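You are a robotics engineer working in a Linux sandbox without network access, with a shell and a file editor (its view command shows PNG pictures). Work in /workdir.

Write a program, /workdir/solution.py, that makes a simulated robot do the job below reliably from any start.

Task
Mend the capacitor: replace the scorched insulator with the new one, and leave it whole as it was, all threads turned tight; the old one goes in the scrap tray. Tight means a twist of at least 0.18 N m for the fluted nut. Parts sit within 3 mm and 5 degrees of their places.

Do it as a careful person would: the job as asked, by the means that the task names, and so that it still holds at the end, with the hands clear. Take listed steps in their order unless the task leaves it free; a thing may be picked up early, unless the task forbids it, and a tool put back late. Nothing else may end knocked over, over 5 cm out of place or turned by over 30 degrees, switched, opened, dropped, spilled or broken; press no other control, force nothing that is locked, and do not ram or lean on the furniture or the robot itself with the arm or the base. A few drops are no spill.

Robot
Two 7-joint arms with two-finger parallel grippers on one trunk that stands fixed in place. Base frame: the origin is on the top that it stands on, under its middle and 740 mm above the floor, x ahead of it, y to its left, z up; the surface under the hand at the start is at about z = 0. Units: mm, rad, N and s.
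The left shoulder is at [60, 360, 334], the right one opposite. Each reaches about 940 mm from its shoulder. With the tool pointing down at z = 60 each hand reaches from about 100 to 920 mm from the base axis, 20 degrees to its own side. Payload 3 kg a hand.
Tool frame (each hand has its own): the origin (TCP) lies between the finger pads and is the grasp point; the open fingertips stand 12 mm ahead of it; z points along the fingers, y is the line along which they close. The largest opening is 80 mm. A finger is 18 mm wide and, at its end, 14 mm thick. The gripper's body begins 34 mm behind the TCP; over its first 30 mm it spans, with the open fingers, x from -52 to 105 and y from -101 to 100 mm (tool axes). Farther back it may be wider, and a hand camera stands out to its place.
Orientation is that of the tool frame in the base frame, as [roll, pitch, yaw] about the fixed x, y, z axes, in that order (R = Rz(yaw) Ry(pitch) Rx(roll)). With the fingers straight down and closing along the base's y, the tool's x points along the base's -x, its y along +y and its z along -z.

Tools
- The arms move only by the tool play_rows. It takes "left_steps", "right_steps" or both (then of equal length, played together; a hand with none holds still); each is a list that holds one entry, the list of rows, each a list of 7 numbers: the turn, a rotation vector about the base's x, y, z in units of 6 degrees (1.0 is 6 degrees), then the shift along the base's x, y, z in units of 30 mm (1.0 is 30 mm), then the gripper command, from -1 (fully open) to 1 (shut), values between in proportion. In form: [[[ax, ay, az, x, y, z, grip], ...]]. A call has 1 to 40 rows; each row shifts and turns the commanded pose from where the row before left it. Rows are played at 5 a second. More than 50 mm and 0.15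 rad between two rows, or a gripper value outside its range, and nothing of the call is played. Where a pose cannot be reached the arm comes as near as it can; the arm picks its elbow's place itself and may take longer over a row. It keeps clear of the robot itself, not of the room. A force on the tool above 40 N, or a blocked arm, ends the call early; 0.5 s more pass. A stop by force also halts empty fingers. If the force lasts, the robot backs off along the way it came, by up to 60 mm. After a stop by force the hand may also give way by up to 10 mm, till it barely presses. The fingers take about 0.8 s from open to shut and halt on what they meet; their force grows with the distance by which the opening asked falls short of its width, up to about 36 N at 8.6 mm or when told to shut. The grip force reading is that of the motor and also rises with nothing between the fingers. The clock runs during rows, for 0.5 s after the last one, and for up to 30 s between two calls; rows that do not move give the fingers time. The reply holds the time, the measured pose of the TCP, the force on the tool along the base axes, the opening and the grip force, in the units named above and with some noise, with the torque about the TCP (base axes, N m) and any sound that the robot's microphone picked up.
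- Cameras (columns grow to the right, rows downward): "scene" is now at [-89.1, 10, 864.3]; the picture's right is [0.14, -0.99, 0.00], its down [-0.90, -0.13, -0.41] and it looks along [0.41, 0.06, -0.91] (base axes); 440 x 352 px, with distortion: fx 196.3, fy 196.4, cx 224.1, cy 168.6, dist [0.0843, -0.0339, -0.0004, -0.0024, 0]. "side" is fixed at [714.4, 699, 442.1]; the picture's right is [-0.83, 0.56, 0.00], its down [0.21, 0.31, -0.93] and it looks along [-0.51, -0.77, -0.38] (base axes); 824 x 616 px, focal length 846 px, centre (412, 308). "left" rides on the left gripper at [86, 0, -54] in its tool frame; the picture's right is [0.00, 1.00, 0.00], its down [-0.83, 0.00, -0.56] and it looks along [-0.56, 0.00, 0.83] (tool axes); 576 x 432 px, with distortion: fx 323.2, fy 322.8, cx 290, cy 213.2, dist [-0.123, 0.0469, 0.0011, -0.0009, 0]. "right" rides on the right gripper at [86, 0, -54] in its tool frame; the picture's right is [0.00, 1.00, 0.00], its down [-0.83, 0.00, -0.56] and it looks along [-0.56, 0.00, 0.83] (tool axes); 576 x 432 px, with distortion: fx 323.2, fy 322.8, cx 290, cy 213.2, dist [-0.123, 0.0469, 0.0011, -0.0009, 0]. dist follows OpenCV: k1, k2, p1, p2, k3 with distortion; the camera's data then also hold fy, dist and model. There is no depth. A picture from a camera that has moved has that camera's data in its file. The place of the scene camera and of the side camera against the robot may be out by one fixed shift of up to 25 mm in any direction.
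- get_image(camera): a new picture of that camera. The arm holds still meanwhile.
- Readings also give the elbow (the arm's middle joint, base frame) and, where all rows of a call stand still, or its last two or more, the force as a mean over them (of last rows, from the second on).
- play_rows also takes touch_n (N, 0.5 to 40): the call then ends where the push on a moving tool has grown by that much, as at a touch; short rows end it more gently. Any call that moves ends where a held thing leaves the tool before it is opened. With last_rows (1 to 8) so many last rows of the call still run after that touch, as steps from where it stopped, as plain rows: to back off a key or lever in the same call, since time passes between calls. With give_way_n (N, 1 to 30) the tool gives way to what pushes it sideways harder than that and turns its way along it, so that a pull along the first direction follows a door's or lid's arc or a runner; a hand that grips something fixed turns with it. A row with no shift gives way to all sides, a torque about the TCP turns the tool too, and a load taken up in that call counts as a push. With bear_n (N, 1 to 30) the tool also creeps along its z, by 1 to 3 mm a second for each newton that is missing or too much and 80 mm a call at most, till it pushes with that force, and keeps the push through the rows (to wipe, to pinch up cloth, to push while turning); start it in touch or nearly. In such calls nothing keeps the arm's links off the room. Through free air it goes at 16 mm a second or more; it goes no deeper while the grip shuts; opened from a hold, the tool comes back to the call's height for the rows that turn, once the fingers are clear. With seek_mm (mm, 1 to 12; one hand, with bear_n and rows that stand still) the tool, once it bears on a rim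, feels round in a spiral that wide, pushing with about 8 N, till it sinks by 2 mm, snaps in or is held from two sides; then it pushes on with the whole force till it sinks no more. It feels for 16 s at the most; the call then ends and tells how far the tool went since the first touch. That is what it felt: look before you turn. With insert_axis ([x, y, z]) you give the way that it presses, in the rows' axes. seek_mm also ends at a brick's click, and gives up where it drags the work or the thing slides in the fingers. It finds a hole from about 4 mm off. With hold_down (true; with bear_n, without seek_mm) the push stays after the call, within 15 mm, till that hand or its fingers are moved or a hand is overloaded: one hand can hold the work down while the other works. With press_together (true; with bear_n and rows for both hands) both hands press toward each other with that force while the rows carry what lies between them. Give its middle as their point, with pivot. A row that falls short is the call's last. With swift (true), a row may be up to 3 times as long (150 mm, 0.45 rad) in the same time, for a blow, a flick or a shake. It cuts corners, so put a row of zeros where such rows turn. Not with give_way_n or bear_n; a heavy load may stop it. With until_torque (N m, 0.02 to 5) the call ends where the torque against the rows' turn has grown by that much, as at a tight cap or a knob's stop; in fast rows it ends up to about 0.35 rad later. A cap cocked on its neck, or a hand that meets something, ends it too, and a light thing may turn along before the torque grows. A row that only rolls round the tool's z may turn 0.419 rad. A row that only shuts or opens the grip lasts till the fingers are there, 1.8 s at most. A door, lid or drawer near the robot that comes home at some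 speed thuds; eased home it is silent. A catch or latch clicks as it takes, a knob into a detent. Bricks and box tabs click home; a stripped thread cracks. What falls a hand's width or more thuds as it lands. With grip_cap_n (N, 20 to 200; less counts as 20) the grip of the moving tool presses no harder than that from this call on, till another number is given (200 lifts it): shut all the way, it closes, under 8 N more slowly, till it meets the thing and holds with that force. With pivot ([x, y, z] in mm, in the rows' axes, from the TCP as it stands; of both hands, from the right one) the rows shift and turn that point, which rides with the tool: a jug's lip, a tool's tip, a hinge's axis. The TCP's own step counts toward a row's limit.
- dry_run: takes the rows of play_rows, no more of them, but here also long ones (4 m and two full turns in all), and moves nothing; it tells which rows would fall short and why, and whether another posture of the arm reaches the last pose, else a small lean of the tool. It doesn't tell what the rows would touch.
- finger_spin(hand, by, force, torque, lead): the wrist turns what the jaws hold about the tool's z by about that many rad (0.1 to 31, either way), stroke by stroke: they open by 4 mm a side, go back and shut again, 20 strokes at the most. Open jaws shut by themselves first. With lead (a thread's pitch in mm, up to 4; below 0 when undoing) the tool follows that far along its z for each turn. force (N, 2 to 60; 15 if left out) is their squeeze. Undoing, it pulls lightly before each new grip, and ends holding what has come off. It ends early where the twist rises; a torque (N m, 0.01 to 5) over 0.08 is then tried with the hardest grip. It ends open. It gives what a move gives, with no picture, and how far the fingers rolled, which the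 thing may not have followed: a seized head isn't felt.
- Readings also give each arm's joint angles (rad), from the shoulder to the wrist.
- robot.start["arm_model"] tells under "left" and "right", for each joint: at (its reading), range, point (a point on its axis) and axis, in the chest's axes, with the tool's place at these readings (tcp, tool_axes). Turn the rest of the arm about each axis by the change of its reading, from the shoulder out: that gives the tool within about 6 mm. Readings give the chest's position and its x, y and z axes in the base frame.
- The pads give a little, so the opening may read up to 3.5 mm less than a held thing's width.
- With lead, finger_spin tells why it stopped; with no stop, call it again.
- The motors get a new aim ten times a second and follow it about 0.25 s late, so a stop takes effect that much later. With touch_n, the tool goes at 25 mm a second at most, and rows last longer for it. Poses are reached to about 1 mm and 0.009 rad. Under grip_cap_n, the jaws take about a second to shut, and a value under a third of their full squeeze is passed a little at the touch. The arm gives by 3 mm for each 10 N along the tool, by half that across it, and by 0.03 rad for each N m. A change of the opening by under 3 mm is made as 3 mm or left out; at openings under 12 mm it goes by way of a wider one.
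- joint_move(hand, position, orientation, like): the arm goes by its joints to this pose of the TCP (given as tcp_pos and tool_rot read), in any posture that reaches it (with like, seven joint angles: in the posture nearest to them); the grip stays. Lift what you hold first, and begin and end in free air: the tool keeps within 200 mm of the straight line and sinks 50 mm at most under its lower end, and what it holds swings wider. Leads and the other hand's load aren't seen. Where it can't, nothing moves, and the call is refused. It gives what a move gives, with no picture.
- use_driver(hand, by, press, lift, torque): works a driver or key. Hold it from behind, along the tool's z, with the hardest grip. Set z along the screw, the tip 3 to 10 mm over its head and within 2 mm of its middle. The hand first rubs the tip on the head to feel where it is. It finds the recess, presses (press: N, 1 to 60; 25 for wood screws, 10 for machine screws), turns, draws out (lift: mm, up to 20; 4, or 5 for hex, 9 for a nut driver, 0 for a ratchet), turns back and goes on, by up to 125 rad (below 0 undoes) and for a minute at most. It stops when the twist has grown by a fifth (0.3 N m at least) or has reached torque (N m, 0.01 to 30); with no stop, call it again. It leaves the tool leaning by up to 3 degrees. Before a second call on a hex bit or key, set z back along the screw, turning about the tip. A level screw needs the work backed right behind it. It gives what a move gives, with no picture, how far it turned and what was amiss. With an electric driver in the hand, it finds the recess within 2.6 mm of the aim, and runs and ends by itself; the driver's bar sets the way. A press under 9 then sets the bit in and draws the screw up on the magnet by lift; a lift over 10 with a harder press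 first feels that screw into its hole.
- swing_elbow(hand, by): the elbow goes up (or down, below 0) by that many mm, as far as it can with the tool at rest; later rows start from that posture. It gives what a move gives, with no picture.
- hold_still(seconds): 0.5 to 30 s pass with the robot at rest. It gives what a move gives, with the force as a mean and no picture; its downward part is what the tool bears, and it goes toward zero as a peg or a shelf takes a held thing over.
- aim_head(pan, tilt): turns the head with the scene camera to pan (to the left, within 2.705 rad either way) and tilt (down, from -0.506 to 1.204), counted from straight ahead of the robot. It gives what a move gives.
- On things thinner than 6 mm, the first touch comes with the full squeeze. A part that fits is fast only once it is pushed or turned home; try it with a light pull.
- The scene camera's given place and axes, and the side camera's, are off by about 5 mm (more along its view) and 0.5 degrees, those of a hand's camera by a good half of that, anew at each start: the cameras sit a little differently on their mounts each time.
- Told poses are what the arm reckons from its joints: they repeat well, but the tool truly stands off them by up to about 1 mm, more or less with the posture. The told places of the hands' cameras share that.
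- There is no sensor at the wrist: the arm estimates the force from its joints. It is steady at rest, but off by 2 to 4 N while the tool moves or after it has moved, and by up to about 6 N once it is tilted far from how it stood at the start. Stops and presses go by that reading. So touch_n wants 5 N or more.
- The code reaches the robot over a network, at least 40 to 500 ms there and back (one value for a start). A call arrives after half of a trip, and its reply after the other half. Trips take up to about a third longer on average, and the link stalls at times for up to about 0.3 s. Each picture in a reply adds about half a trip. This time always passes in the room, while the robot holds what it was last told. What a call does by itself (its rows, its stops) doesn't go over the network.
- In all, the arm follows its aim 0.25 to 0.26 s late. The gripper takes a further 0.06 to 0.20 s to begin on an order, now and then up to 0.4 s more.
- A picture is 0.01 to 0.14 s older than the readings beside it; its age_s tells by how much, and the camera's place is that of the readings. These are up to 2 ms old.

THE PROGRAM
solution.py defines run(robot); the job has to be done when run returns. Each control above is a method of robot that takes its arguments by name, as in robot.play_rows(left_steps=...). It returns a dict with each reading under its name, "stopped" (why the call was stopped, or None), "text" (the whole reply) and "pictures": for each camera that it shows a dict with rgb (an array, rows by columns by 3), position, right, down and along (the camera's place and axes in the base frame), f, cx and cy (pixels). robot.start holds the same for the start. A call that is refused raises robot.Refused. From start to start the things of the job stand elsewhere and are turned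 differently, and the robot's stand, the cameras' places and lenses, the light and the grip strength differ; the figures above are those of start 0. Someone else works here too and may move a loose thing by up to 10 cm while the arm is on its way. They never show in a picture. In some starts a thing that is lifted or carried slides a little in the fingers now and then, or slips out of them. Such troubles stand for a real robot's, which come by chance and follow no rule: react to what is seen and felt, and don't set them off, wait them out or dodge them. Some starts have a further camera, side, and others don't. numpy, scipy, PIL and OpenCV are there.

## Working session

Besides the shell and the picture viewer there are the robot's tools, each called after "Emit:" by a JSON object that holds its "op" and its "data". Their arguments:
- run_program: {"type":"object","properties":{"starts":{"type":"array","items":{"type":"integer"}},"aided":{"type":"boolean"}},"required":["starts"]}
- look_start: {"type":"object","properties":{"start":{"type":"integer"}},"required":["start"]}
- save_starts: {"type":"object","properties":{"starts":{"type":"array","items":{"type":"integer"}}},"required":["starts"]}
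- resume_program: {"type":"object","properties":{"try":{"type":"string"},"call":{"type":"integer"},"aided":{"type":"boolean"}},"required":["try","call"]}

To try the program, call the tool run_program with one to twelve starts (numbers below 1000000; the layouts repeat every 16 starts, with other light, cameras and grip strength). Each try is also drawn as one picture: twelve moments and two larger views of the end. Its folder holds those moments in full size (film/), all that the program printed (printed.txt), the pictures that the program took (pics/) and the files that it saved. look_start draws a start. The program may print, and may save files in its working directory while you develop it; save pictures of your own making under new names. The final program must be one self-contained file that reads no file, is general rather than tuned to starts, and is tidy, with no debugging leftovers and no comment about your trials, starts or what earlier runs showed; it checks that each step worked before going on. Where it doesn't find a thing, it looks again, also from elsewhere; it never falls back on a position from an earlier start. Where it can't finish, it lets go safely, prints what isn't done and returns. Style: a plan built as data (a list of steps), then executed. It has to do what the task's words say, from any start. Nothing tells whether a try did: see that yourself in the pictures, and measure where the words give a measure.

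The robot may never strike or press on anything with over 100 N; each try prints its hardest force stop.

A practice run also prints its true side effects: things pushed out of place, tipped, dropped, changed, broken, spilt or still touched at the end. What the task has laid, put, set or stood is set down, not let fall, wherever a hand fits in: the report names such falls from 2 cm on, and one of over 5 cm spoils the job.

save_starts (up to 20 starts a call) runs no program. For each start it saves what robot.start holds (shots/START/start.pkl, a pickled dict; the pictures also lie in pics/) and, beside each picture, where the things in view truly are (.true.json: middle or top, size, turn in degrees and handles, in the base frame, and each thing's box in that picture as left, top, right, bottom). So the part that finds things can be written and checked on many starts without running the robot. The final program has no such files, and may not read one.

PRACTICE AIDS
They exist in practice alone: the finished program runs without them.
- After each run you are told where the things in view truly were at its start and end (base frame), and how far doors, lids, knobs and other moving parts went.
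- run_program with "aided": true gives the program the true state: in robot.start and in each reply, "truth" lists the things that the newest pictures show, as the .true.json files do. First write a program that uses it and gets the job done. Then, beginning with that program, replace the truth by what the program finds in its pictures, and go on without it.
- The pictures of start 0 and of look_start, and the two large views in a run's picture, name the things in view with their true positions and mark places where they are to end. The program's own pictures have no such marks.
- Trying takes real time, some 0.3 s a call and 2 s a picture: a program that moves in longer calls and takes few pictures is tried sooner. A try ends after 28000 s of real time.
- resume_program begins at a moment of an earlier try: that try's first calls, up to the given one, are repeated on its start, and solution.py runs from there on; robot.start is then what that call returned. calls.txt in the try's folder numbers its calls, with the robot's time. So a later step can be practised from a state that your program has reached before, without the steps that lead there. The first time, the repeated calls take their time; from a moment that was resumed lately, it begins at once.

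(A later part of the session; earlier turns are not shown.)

```bash
cd /workdir; ls; wc -l src/*.py; ls runs | tail -30
```

```text
build.py
dev
pics
runs
shots
solution.py
src
start0
  570 src/a_vision.py
  340 src/b_arm.py
  387 src/c_bench.py
  381 src/d_handling.py
  254 src/e_job.py
 1932 total
029_start40
029_start41
029_start42
029_start45
029_start46
030_start100
030_start101
030_start102
030_start103
030_start104
030_start105
030_start106
030_start107
030_start108
030_start109
030_start110
030_start111
031_start106
032_start48
032_start49
032_start50
032_start51
032_start52
032_start53
032_start55
032_start56
032_start57
032_start58
032_start59
032_start61
```

```bash
cd /workdir; cat src/d_handling.py
```

```text
# ---------------------------------------------------------------- handling

LEANS = (0.0, -0.2, 0.25, 0.5)   # how the hand may lean about the line along which its jaws close
LOWEST_OVER_STUD = STUD_TOP - 32   # for the TCP, where the gripper's body is over a stud
TOO_AWKWARD = 200.0   # the cost of a grasp from which the part is better pushed elsewhere first


def on_edge(thing):
    return not thing.mounted and abs(math.sin(thing.pose[5])) > 0.6


class Handling(Bench):
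    """Picking parts up, setting them down and turning nuts."""

    # picking up

    def overhangs(self, thing):
        """Whether the fingers can reach down past the thing's underside."""
        return self.resting_pose(thing)[2] > BASE_TOP and not thing.fell

    def grasps(self, thing):
        """The places at which the hand could take the thing, and how awkward each is."""
        grip, pose = thing.kind.grip, self.resting_pose(thing)
        free = bool(thing.seat) and not thing.mounted
        play = grip.play or 5 * (free and thing.kind is NUT)
        slide, lean = lattice(ticks(-play, play, 5), LEANS if free else [0]).T
        height = grip.height - grip.spare * self.overhangs(thing) + tip_depth(lean) - tip_depth(0)
        ways = wound_ways(pose, math.pi if grip.play else 0.05)
        places = compose(ways[:, None], pose_at(slide, 0, height, 0, lean)).reshape(-1, 6)
        costs = np.tile((3 if grip.play else 20) * np.abs(slide) + 60 * (lean != 0) + 200 * np.abs(lean), len(ways))
        costs += 25 * np.abs(np.sin(places[:, 3] - pose[3])) * bool(thing.kind.period)
        costs += math.inf if on_edge(thing) else 0.0
        costs += TOO_AWKWARD * self.doubtful(spread_out(places, fingertips(grip.opening))).any(-1)
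        costs += TOO_AWKWARD * sum(mismatch(places, place) < 35 for place in self.dead_ends)
        own = (thing, self.capacitor) if thing.mounted else (thing,)
        return places, costs + self.awkwardness(places, hand_underside(grip.opening), own)

    def home_in(self, thing, grasp):
        """Come down over the grasp, correcting it from pictures. Returns it, or None if the thing has moved."""
        arm, offset = self.arm, relative(self.resting_pose(thing), grasp)
        self.come_clear()
        arm.set_jaws(thing.kind.grip.opening)
        self.travel(grasp + 95 * UP)
        for above in (95, 40):
            if arm.goal[2] > grasp[2] + above + 1:
                arm.follow(at_height(grasp, arm.goal[2]))
                if arm.feel(grasp[2] + above) and arm.feel(grasp[2] + above, pace=2):
                    self.dead_ends.append(grasp)
                    raise Setback(f"the hand met something above the {thing.name}")
            if not self.sight(self.capacitor if thing.mounted else thing, arm.look()):
                return None
            grasp = compose(self.resting_pose(thing), offset)
        return grasp

    def approach(self, thing, grasps=None):
        """Bring the open fingers round the thing."""
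        arm, grasps = self.arm, grasps or self.grasps
        for _ in range(5):
            if not np.isfinite(grasps(thing)[1]).any():
                self.hunt(self.capacitor if thing.mounted else thing)
            grasp = self.home_in(thing, self.choose(*grasps(thing), f"grip the {thing.name}"))
            if grasp is not None:
                arm.settle(grasp + 40 * UP)
                arm.feel(grasp[2] + 6)
                for _ in range(2):
                    if not arm.feel(grasp[2], pace=2) or arm.goal[2] < grasp[2] + 2:
                        return self.dead_ends.clear()
                self.dead_ends.append(grasp)
                raise Setback(f"the fingers met something on their way round the {thing.name}")
        raise Setback(f"the {thing.name} was not where the pictures had shown it")

    def slides(self, part):
        """Shifts that nothing bars for a part on the table, and how awkward it is to get it there and take it."""
        pose, heights = part.pose, self.heights(2, [part])
        underside = spread_out(pose, footprint(part.kind, -5))
        ways = 2 if on_edge(part) else 4 if part.kind.period else 12
        for angle in pose[3] + math.pi / 2 + np.arange(ways) * 2 * math.pi / ways:
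            shifts = pose_at(*np.outer(heading(angle), np.arange(5, 205, 5)))
            swept = underside + shifts[:, None, :3]
            under = cell_values(heights, swept).max(1)
            toil = np.cumsum(1 + 20 * self.doubtful(swept).mean(1))
            for k in np.flatnonzero(np.maximum.accumulate(under) < underside[:, 2].max() + 6)[3::4]:
                there = pose + shifts[k] if under[k] > 0 else at_height(pose * LEVEL + shifts[k], 0.0)
                cost = self.grasps(replace(part, pose=there))[1].min()
                yield shifts[k], cost + toil[k]
                if cost < 20:
                    break

    def push_places(self, part, shift):
        """The places from which the shut fingers could push the part by the shift, and how awkward each is.

        A part that stands on its edge is pushed high up, so that it lies down.
        """
        way = pose_at(*part.pose[:2], 0, math.atan2(shift[1], shift[0]))
        underside = spread_out(part.pose, footprint(part.kind))
        ahead = seen_from(way, underside)[:, 0]
        rim = underside[ahead < ahead.min() + 3, 2].mean() + 0.55 * part.kind.solids[0].top
        asides = (-12, 0, 12) if part.kind.period else (-4, 0, 4)
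        aside, turn, lean = lattice(asides, np.arange(-24, 25) * math.pi / 8, LEANS).T
        places = compose(way, pose_at(ahead.min() - 22, aside, 0, turn, lean))
        paths = np.linspace(places, places + 1.1 * shift, 12, axis=1)
        places[:, 2] = self.floor(paths, hand_underside(0), 4, [part], ground=(rim - 1) * on_edge(part)).max(1)
        costs = 2 * np.abs(aside) + 60 * np.abs(np.sin(2 * turn)) + 100 * np.abs(lean) + 3 * places[:, 2]
        costs += 100 * self.doubtful(spread_out(places, fingertips(0))).any(-1)
        costs += sum(self.awkwardness(end, hand_underside(0), [part]) for end in (places, places + shift)) / 2
        return places, np.where(places[:, 2] - tip_depth(lean) < rim, costs, np.inf)

    def nudge(self, part):
        """Push a part that is hard to take toward where that is easier. Returns False if there is no call for it."""
        arm, present = self.arm, self.grasps(part)[1].min()
        if present < TOO_AWKWARD or part.mounted or spread_out(part.pose, footprint(part.kind))[:, 2].min() > 18:
            return False
        options = [(cost + self.push_places(part, shift)[1].min() / 2, shift) for shift, cost in self.slides(part)
                   if cost < present]
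        cost, shift = min(options, key=lambda option: option[0], default=(math.inf, None))
        if not cost < present:
            return False
        place = self.choose(*self.push_places(part, shift), f"push the {part.name} free")
        self.come_clear()
        arm.set_jaws(0.0)
        self.travel(place + 30 * UP)
        arm.settle(place + 25 * UP)
        if arm.bear_down(place[2] - 1):
            arm.ease_off()
        shift = shift * min(1 + 10 / np.linalg.norm(shift), 110 / np.linalg.norm(shift))
        start = arm.goal
        part.lost = part.fell = True
        arm.push(shift)
        part.pose = part.pose + (arm.goal - start) * [1, 1, 0, 0, 0, 0]
        self.come_clear()
        arm.set_jaws(80.0)
        self.track_down(part)
        return True

    def pick(self, part):
        arm = self.arm
        for _ in range(4):
            if not self.nudge(part):
                break
        self.approach(part)
        if part.kind.grip.spare and not self.overhangs(part):
            arm.touch_down(arm.goal[2])
            arm.ease_off()
        arm.shut_on(part)
        self.lift_off(part)

    def lift_off(self, part):
        """Lift the gripped part clear of the studs or of what it lay on."""
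        arm, was_mounted, low = self.arm, part.mounted, self.arm.goal[2]
        part.pose = self.resting_pose(part)
        arm.take_up(part)
        if was_mounted and part.tilt:
            arm.play(paced([arm.goal, arm.places_for(compose(arm.goal, arm.hold) * LEVEL)], 2, 0.02))
        part.tilt = 0.0
        clear = low + (self.capacitor.pose[2] + STUD_TOP + 10 - part.pose[2] if was_mounted else 25)
        if arm.feel(clear, pace=4, force=12):
            arm.feel(arm.goal[2] - 3, pace=2)
            if arm.feel(clear, pace=2, force=14):
                arm.feel(low, pace=2)
                arm.let_go()
                part.mounted = was_mounted
                raise Setback(f"the {part.name} would not come away")
        part.lift = 0.0

    def sits_well(self):
        """Whether the load is held level, by its middle and deep enough."""
        kind, clear = self.arm.load.kind, self.check_hold(self.arm.look())
        x, _, z, _, pitch, roll = self.arm.hold
        return (clear and abs(x) < (36 if kind.grip.play else 4) and max(abs(pitch), abs(roll)) < 0.07
                and max(2 - kind.height, -24) < z + tip_depth(0) < 14)

    def fetch(self, part):
        """Get the part into the hand, level and by its middle, if need be by way of the table."""
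        for _ in range(4):
            lay_aslant = abs(self.pose_of(part)[5]) > 0.1 and part.fell
            if not self.arm.load:
                self.pick(part)
            if self.sits_well() and not lay_aslant:
                return
            self.lay_aside(part)
        raise Setback(f"the {part.name} would not sit well in the fingers")

    # setting down

    def berths(self, part):
        """The poses on bare table at which the hand can lay and take the part, and how awkward each is."""
        def jaws(kind):
            return Box(22, kind.grip.opening + 28, 0, 1)

        kind, free = part.kind, self.bare & np.isinf(self.heights(6, [part]))
        for other in self.things.values():
            if other is not part and other.berth is not None:
                free &= np.isinf(relief(other.berth, other.kind, [*other.kind.solids, jaws(other.kind)], 4))
        room = cv2.distanceTransform(free.astype(np.uint8), cv2.DIST_L2, 5) * 4
        x, y = CELLS[::3, ::3][room[::3, ::3] > kind.width / 2 + 6].T
        yaws = self.arm.azimuth(pose_at(x, y)) + np.arange(-4, 12)[:, None] * math.pi / 8
        poses = pose_at(x, y, 0, yaws).reshape(-1, 6)
        needed = np.vstack([footprint(kind), lattice((-11, 11), np.array([-0.5, 0.5]) * jaws(kind).width, [0])])
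        elbow_room = cell_values(room, spread_out(poses, needed)).min(-1)
        poses, elbow_room = poses[elbow_room > 5], elbow_room[elbow_room > 5]
        clearance = self.arm.clearance(poses + kind.grip.height * UP, rise=110)
        costs = (0.15 * distance(poses, self.capacitor.pose) + 3 * np.abs(poses[:, 3] - self.work_yaw)
                 + 2 * np.maximum(24 - elbow_room, 0) + 0.6 * np.maximum(80 - clearance, 0)
                 + 0.6 * np.maximum(150 - gap_to(self.leaflet, poses), 0))
        poses, costs = poses[costs.argsort()[:1500]], np.sort(costs)[:1500]
        return poses, costs + self.awkwardness(poses + kind.grip.height * UP, hand_underside(kind.grip.opening), [part])

    def set_down(self, place, level, gap=14.0):
        """Lower the load at the place onto the level, and let go. Returns False if it met something else."""
        arm, part = self.arm, self.arm.load
        self.travel(place + 30 * UP)
        self.check_hold(arm.look())
        if arm.touch_down(arm.lowered_to(level, place)[2]) > 5:
            return False
        arm.ease_off(1.8)
        arm.let_go(gap)
        part.pose[2] = level
        self.rise(arm.goal[2] + 40)
        return True

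    def lay_aside(self, part):
        """Set the held part down on bare table, where the hand can take it again."""
        arm = self.arm
        for _ in range(4):
            poses, costs = self.berths(part)
            places = arm.lowered_to(0.0, arm.places_for(poses + math.pi * round(arm.hold[3] / math.pi) * TURN))
            place = self.choose(places, costs + self.awkwardness(places, arm.underside()), f"lay the {part.name} aside")
            if self.set_down(place, 0.0):
                part.berth = part.pose
                return
            self.bare &= distance(CELLS, place) > part.kind.length / 2 + 30
        raise Setback(f"the {part.name} met something wherever it was to be laid")

    def aim_at(self, thing, options):
        """Choose among the places that options() offers at the thing, after a look at it from beside the load."""
        purpose = f"bring the {self.arm.load.name} to the {thing.name}"
        for _ in range(4):
            if not np.isfinite(options()[1]).any():
                self.hunt(thing)
            if self.sight(thing, self.look_at(thing.pose, 150, self.choose(*options(), purpose)[3], aside=105)):
                return self.choose(*options(), purpose)
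        raise Setback(f"the {thing.name} was not where the pictures had shown it")

    def tray_places(self):
        """The places at which the hand could lay its load into the tray, and how awkward each is."""
        arm, ways, slides = self.arm, wound_ways(self.tray.pose, math.pi), ticks(-22, 22, 4)
        places = arm.lowered_to(TRAY_FLOOR, arm.places_for(compose(ways[:, None], pose_at(slides)).reshape(-1, 6)))
        return places, np.tile(np.abs(slides), len(ways)) + self.awkwardness(places, arm.underside(), [self.tray])

    def seat_places(self):
        """The places at which the hand could seat its load, and how awkward each is."""
        arm, period = self.arm, self.arm.load.kind.period
        seats = wound_ways(self.seat_of(arm.load), period or 0.05)
        places, reversed_ = arm.places_for(seats), np.abs(wrap(seats[:, 3] - self.capacitor.pose[3])) * bool(period)
        return places, 12 * reversed_ + self.awkwardness(places, arm.underside(), [self.capacitor], rise=60)

    def lower_onto_studs(self, part):
        """Thread the held part onto the studs and lower it as far as it goes."""
        arm, is_nut = self.arm, part.kind is NUT
        turn = compose(self.aim_at(self.capacitor, self.seat_places), arm.hold)[3] - self.capacitor.pose[3]

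        def over_seat(height):
            return arm.places_for(self.seat_of(part) + height * UP + turn * TURN)

        studs = STUD_TOP - part.seat[1]
        self.travel(over_seat(studs + 15))
        view = arm.look()
        if not self.check_hold(view):
            raise Setback(f"the {part.name} has shifted in the fingers")
        if is_nut and not self.sight(self.capacitor, view):
            raise Setback("the capacitor has moved")
        arm.settle(over_seat(studs + 7))
        if arm.bear_down(over_seat(studs - 8)[2]) and arm.place[2] > over_seat(studs - 5)[2]:
            arm.seek()
        if arm.place[2] > over_seat(studs - 5)[2]:
            raise Setback(f"the {part.name} did not find the studs")
        rest = over_seat((THREAD_LENGTH + 1) * is_nut)[2]
        if abs(arm.hold[0]) > 18 and rest < LOWEST_OVER_STUD:
            rest = LOWEST_OVER_STUD
            arm.bear_down(rest)
        else:
            arm.touch_down(rest)
        if arm.place[2] > rest + 4:
            raise Setback(f"the {part.name} stuck {arm.place[2] - rest:.0f} mm above its seat")

    # nuts

    def sweeps(self, nut, chassis=None, margin=0.0):
        """The unbroken runs of places through which the hand can roll on the nut."""
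        places = wound_ways(self.seat_of(nut, chassis) + NUT.grip.height * UP, 0.05)
        able = self.arm.clearance(places, rise=10) > margin
        able &= self.floor(places, hand_underside(NUT.grip.opening), 10, [self.capacitor]) < places[:, 2]
        return [places[first:last] for first, last in np.flatnonzero(np.diff([0, *able, 0])).reshape(-1, 2)]

    def turning_grasps(self, nut):
        """Like the grasps, but the more awkward the less the hand can roll from there."""
        places, costs = self.grasps(nut)
        span = np.zeros(len(places))
        for run in self.sweeps(nut):
            span[(places[:, 3] > run[0, 3] - 0.01) & (places[:, 3] < run[-1, 3] + 0.01)] = np.ptp(run[:, 3])
        return places, costs + 100 / (span + 0.1)

    def stroke_range(self, nut):
        """With the fingers round the nut: the least and the most yaw that the hand can roll to."""
        arm, ends = self.arm, []
        run = min(self.sweeps(nut), key=lambda run: np.abs(run[:, 3] - arm.goal[3]).min(), default=[arm.goal])
        for end in (run[0][3], run[-1][3]):
            way = np.linspace(arm.goal, pose_at(*arm.goal[:3], end), 38)
            ends.append(way[max(arm.rows_in_reach(way) - 1, 0), 3])
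        spare = 0.1 + 0.05 * (ends[1] - ends[0])
        low, high = ends[0] + spare, ends[1] - spare
        if high - low < 0.4:
            raise Setback(f"the hand has no room to turn the {nut.name}")
        return low, min(high, low + 4.4)

    def measure_lift(self, nut):
        """With the open fingers round the nut: see how far above its seat it stands."""
        view, capacitor = self.arm.look(), self.capacitor
        support, pose = fit([view], self.shape(capacitor), on_table, capacitor.pose, pose_at(2, 2, 0.5, 0.02))
        if support < 0.35 or distance(pose, capacitor.pose) > 5:
            raise Setback("the capacitor has moved")
        capacitor.pose = pose
        self.pinpoint_studs([view])
        seat = self.seat_of(nut)
        view = view.screened_by([(inverse(view.hand) @ frame(seat), [Peg(2.9, 0, STUD_TOP - nut.seat[1])])])
        starts = [seat + lift * UP for lift in (nut.lift, 0, 2, 4, 6, 8)]
        support, pose = best_fits([view], NUT.solids, on_table, starts, pose_at(0.05, 0.05, 2))[0]
        if support < 0.35:
            self.miss(nut)
        nut.lift = float(np.clip(pose[2] - seat[2], 0, THREAD_LENGTH + 1))

    def reach_round(self, nut, yaw):
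        """Roll the open fingers about the nut to the yaw, and centre them on it."""
        self.arm.roll(yaw)
        self.arm.settle(pose_at(*self.pose_of(nut)[:3], yaw) + NUT.grip.height * UP, within=0.8)

    def stroke(self, nut, start, end, press=0.0):
        """Grip the nut at the yaw start and turn it to end, following its thread."""
        arm = self.arm
        self.reach_round(nut, start)
        arm.shut_on(nut)
        lift = float(np.clip(nut.lift + (end - start) * PITCH / (2 * math.pi), 0, THREAD_LENGTH + 0.5))
        if press:
            arm.play([arm.goal - press * UP])
        arm.roll(end, np.clip(lift - nut.lift, -0.2 * abs(end - start), 0.2 * abs(end - start)))
        nut.lift = lift

    def unscrew(self, nut):
        """Turn the nut off its stud and lift it away."""
        arm = self.arm
        self.approach(nut, self.turning_grasps)
        low, high = self.stroke_range(nut)
        self.measure_lift(nut)
        unseen = 0.0
        for _ in range(math.ceil(20 * math.pi / (high - low))):
            self.stroke(nut, low, high)
            if nut.lift > THREAD_LENGTH - 1:
                place, z = arm.goal, arm.place[2]
                if not arm.feel(place[2] + 6, pace=1, force=6.5) and arm.place[2] > z + 4:
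                    nut.lift += arm.place[2] - z
                    return self.lift_off(nut)
                arm.play(paced([arm.goal, place], 2, 1))
            arm.set_jaws(NUT.grip.opening - 2)
            unseen += high - low
            if unseen > 8:
                unseen = 0.0
                self.measure_lift(nut)
        raise Setback(f"the {nut.name} did not come off its stud")

    def run_down(self, nut, low, high):
        """With the fingers round the nut: turn it down its thread till it is nearly home."""
        for _ in range(12):
            self.measure_lift(nut)
            if nut.lift < 0.8:
                return
            turn = min((nut.lift - 0.4) / PITCH * 2 * math.pi, 2 * 4.4)
            strokes = math.ceil(turn / (high - low) - 0.01)
            for _ in range(strokes):
                self.stroke(nut, high, high - turn / strokes, press=1.0 if nut.lift > THREAD_LENGTH - 1.5 else 0.0)
                self.arm.set_jaws(NUT.grip.opening - 2)
        raise Setback(f"the {nut.name} did not run down its thread")
```

```bash
cd /workdir; cat src/e_job.py
```

```text
# ---------------------------------------------------------------- the steps

class Job(Handling):
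    """The steps of the plan. Each can be begun again after a setback, from whatever state that left."""

    home = None   # where the capacitor stood, if it had to be shifted

    def get_ready(self):
        """Raise both hands and park the left one, with its shoulder turned away from the work."""
        for arm in (self.arm, self.idle_arm):
            arm.follow(at_height(arm.goal * LEVEL, max(arm.goal[2], 380)))
        spot = arm.shoulder[:2] + PARKING_RADIUS * heading(PARKING_AZIMUTH)
        arm.follow(*arm.curve(arm.goal, pose_at(*spot, PARKING_HEIGHT, PARKING_AZIMUTH)))
        arm.straighten(tolerance=0.15)
        self.arm.pillars = pillars_about(arm)

    def look_closely(self, thing):
        """Measure a thing's pose from nearby, from two sides."""
        yaw = self.arm.goal[3] + self.twist
        if not self.recognise(thing, [self.look_at(thing.pose, 230, yaw + turn, ahead=45) for turn in (0.0, 1.5)]):
            self.hunt(thing)

    def elbow_room(self, chassis):
        """How far the hand could roll on either nut of a capacitor at this pose, if it can handle the plates there."""
        costs = self.awkwardness(wound_ways(chassis + 60 * UP, math.pi), hand_underside(80), [self.capacitor])
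        return min(max((np.ptp(run[:, 3]) for run in self.sweeps(nut, chassis, margin=12)), default=0)
                   for nut in self.things.values() if nut.kind is NUT) if costs.min() < 30 else 0.0

    def shift_capacitor(self, pose):
        """Slide the whole capacitor to the pose, taking some of its weight."""
        def grasps_for_both_ends(capacitor):
            places, costs = self.grasps(capacitor)
            there = compose(pose + math.pi * round((capacitor.pose[3] - pose[3]) / math.pi) * TURN,
                            relative(capacitor.pose, places))
            return places, costs + self.awkwardness(there, hand_underside(40), [capacitor], rise=50)

        arm, capacitor = self.arm, self.capacitor
        for grip in CAPACITOR_GRIPS:
            capacitor.kind = replace(CHASSIS, grip=grip)
            if grasps_for_both_ends(capacitor)[1].min() < 40:
                break
        self.approach(capacitor, grasps_for_both_ends)
        arm.shut_on(capacitor)
        arm.take_up(capacitor)
        self.bare |= np.isfinite(relief(capacitor.pose, CHASSIS, CHASSIS.solids, 10))
        start, goal = arm.goal, at_height(arm.places_for(pose) * LEVEL, arm.goal[2])
        goal[3] = start[3] + wrap(goal[3] - start[3], math.pi)
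        arm.play(paced([start, start + 4 * UP, goal + 4 * UP], 3, 0.02))
        arm.ease_off()
        arm.let_go()
        self.sight(capacitor, self.look_at(capacitor.pose, 170, arm.goal[3], ahead=35))

    def work_site(self):
        """The nearest pose on free table that leaves the hand enough room to work on the capacitor."""
        here = self.capacitor.pose
        free = self.bare | np.isfinite(relief(here, CHASSIS, CHASSIS.solids, 25))
        free &= np.isinf(self.heights(12, [self.capacitor]))
        shifts = sorted(lattice(ticks(-156, 156, 12), ticks(-156, 156, 12)), key=np.linalg.norm)
        sites = [here + pose_at(*shift) for shift in shifts if np.linalg.norm(shift) < 160 and cell_values(
            free, spread_out(np.linspace(here, here + pose_at(*shift), 4), footprint(CHASSIS, 4))).all()]
        for enough in (4.4, 2.2, 1.0):
            for site in [here, *sites]:
                if self.elbow_room(site) > (enough / 2 + 0.5 if site is here else enough):
                    return site
        raise Setback("there is no room to work on the capacitor")

    def make_room(self, capacitor):
        """Shift the capacitor a little, if it stands too near the robot for the hand."""
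        site = self.work_site()
        if distance(site, capacitor.pose) > 1:
            self.home = capacitor.pose if self.home is None else self.home
            self.shift_capacitor(site)
            if distance(site, capacitor.pose) > 12:
                raise Setback("the capacitor did not get to where it was to stand")
        ways = wound_ways(capacitor.pose + 60 * UP, math.pi)
        costs = self.awkwardness(ways, hand_underside(80), [capacitor])
        self.work_yaw = ways[(costs + 10 * np.abs(ways[:, 3] - self.arm.azimuth(ways) - 0.8)).argmin(), 3]

    def keep_room_for(self, *parts):
        """Choose a berth on the table for each of the parts that will need one, in this order."""
        for part in parts:
            if part.mounted or self.grasps(part)[1].min() > 45:
                poses, costs = self.berths(part)
                part.berth = poses[costs.argmin()] if np.isfinite(costs).any() else None
                if part.berth is None and part.mounted:
                    self.survey()
                    raise Setback(f"there is no room for the {part.name} on the table")

    def take_off(self, part):
        """Take the part off the capacitor and lay it aside."""
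        if part.mounted and part.kind is NUT and not part.fell:
            self.unscrew(part)
        elif not self.arm.load:
            self.pick(part)
        self.check_hold(self.arm.look())
        self.lay_aside(part)

    def lies_in_tray(self, part):
        return gap_to(self.tray, spread_out(part.pose, footprint(part.kind))).max() < 0 and part.pose[2] < 12

    def scrap(self, part):
        """Take the part off the capacitor and lay it in the scrap tray."""
        arm = self.arm
        if part.mounted or arm.load or not self.lies_in_tray(part):
            self.fetch(part)
            if not self.set_down(self.aim_at(self.tray, self.tray_places), TRAY_FLOOR, gap=7):
                raise Setback(f"the {part.name} met something on its way into the tray")
        self.sight(self.tray, self.look_at(self.tray.pose, 180, arm.goal[3] + self.twist))
        self.sight(part, arm.look())
        if not self.lies_in_tray(part):
            raise Setback(f"the {part.name} is not to be seen in the tray")

    def put_on(self, part):
        """Put the part on the studs."""
        arm, is_nut = self.arm, part.kind is NUT
        if not part.mounted or part.fell:
            self.fetch(part)
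            self.lower_onto_studs(part)
            arm.let_go()
            part.mounted, part.lift, part.berth = True, (THREAD_LENGTH + 1) * is_nut, None
        if not is_nut:
            self.rise(150)
            view = arm.look()
            if not self.sight(self.capacitor, view):
                raise Setback("the capacitor has moved")
            if not self.in_place(part, view):
                self.miss(part)

    def screw_tight(self, nut):
        """Run the nut down and turn it till the twist rises, give it a firm turn more, and try the twist again."""
        arm, firm = self.arm, False
        self.put_on(nut)
        self.approach(nut, self.turning_grasps)
        low, high = self.stroke_range(nut)
        self.run_down(nut, low, high)
        for torque in (0.3,) * 5 + (0.25,) * 4 + (0.21,) * 3:
            self.reach_round(nut, high)
            rolled = arm.spin(min(high - low, 2.0), torque)
            self.measure_lift(nut)
            tight = rolled is not None and nut.lift < 0.9
            if tight and firm and rolled < 0.5:
                nut.lift = 0.0
                return
            firm = tight
            if firm:
                self.stroke(nut, high, high - 0.4)
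                arm.set_jaws(NUT.grip.opening)
        raise Setback(f"the {nut.name} did not come tight")

    def put_back(self, capacitor):
        """Slide the capacitor back to where it stood, if it was shifted by more than a little."""
        if self.home is not None and distance(capacitor.pose, self.home) > 25:
            self.shift_capacitor(self.home)
            if distance(capacitor.pose, self.home) > 25:
                raise Setback("the capacitor is not back where it stood")

    def inspect(self, capacitor):
        """See that every part sits in its place."""
        view = self.look_at(capacitor.pose, 170, self.work_yaw, ahead=35)
        if not self.sight(capacitor, view):
            raise Setback("the capacitor has moved")
        astray = [part.name for part in self.mounted() if not self.in_place(part, view)]
        if astray:
            raise Setback("not seen in its place: " + ", ".join(astray))

    def withdraw(self):
        self.travel(at_height(self.arm.in_the_open(self.arm.goal * LEVEL), 330))

    def recover(self):
        """After a setback: open empty fingers, come up out of the things, and find what has fallen."""
        arm = self.arm
        self.twist = wrap(self.twist + 0.31, 0.8)
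        if arm.load is self.capacitor:
            arm.ease_off()
            arm.let_go()
        if not arm.load and arm.opening < arm.width - 5:
            arm.set_jaws(arm.width + 12)
        self.come_clear()
        for thing in self.things.values():
            if thing.lost:
                (self.hunt if thing is self.capacitor else self.track_down)(thing)

    def put_down(self):
        """Lay the load aside; where there is no room for that, set it on whatever is under the hand."""
        if self.arm.load:
            try:
                self.lay_aside(self.arm.load)
            finally:
                if self.arm.load:
                    self.arm.touch_down(-self.arm.hold[2])
                    self.arm.let_go()

    def give_up(self):
        """Put down what is held, and leave the hands clear."""
        for ending in (self.recover, self.put_down, self.withdraw):
            try:
                ending()
            except (Setback, self.robot.Refused) as trouble:
                print(f"While letting go: {trouble}")


PLAN = [
    (Job.get_ready,),
    (Job.survey, "leaflet", "capacitor"),
    (Job.calibrate, "capacitor"),
    (Job.survey, "leaflet", "capacitor", "scrap tray", "new insulator"),
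    (Job.look_closely, "scrap tray"),
    (Job.make_room, "capacitor"),
    (Job.keep_room_for, "terminal plate", "clamp bridge", "new insulator", "first nut", "second nut"),
    (Job.take_off, "first nut"),
    (Job.take_off, "second nut"),
    (Job.take_off, "clamp bridge"),
    (Job.take_off, "terminal plate"),
    (Job.scrap, "scorched insulator"),
    (Job.put_on, "new insulator"),
    (Job.put_on, "terminal plate"),
    (Job.put_on, "clamp bridge"),
    (Job.put_on, "first nut"),
    (Job.screw_tight, "first nut"),
    (Job.put_on, "second nut"),
    (Job.screw_tight, "second nut"),
    (Job.put_back, "capacitor"),
    (Job.inspect, "capacitor"),
    (Job.withdraw,),
]
GOES = 8


def title(step):
    return " ".join([step[0].__name__.replace("_", " "), ", ".join(step[1:])]).strip()


def carry_out(job, step):
    """Have up to GOES goes at a step. Returns whether it worked."""
    action, *names = step
    for go in range(GOES):
        try:
            if go:
                job.recover()
            action(job, *(job.things[name] for name in names))
            return True
        except (Setback, job.robot.Refused) as trouble:
            print(f"{title(step)}: {trouble}")
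    return False


def run(robot):
    job = Job(robot)
    for number, step in enumerate(PLAN):
        if not carry_out(job, step):
            job.give_up()
            print("Not done: " + "; ".join(title(left) for left in PLAN[number:]))
            return
    print("The capacitor is mended and the scorched insulator lies in the scrap tray.")
```

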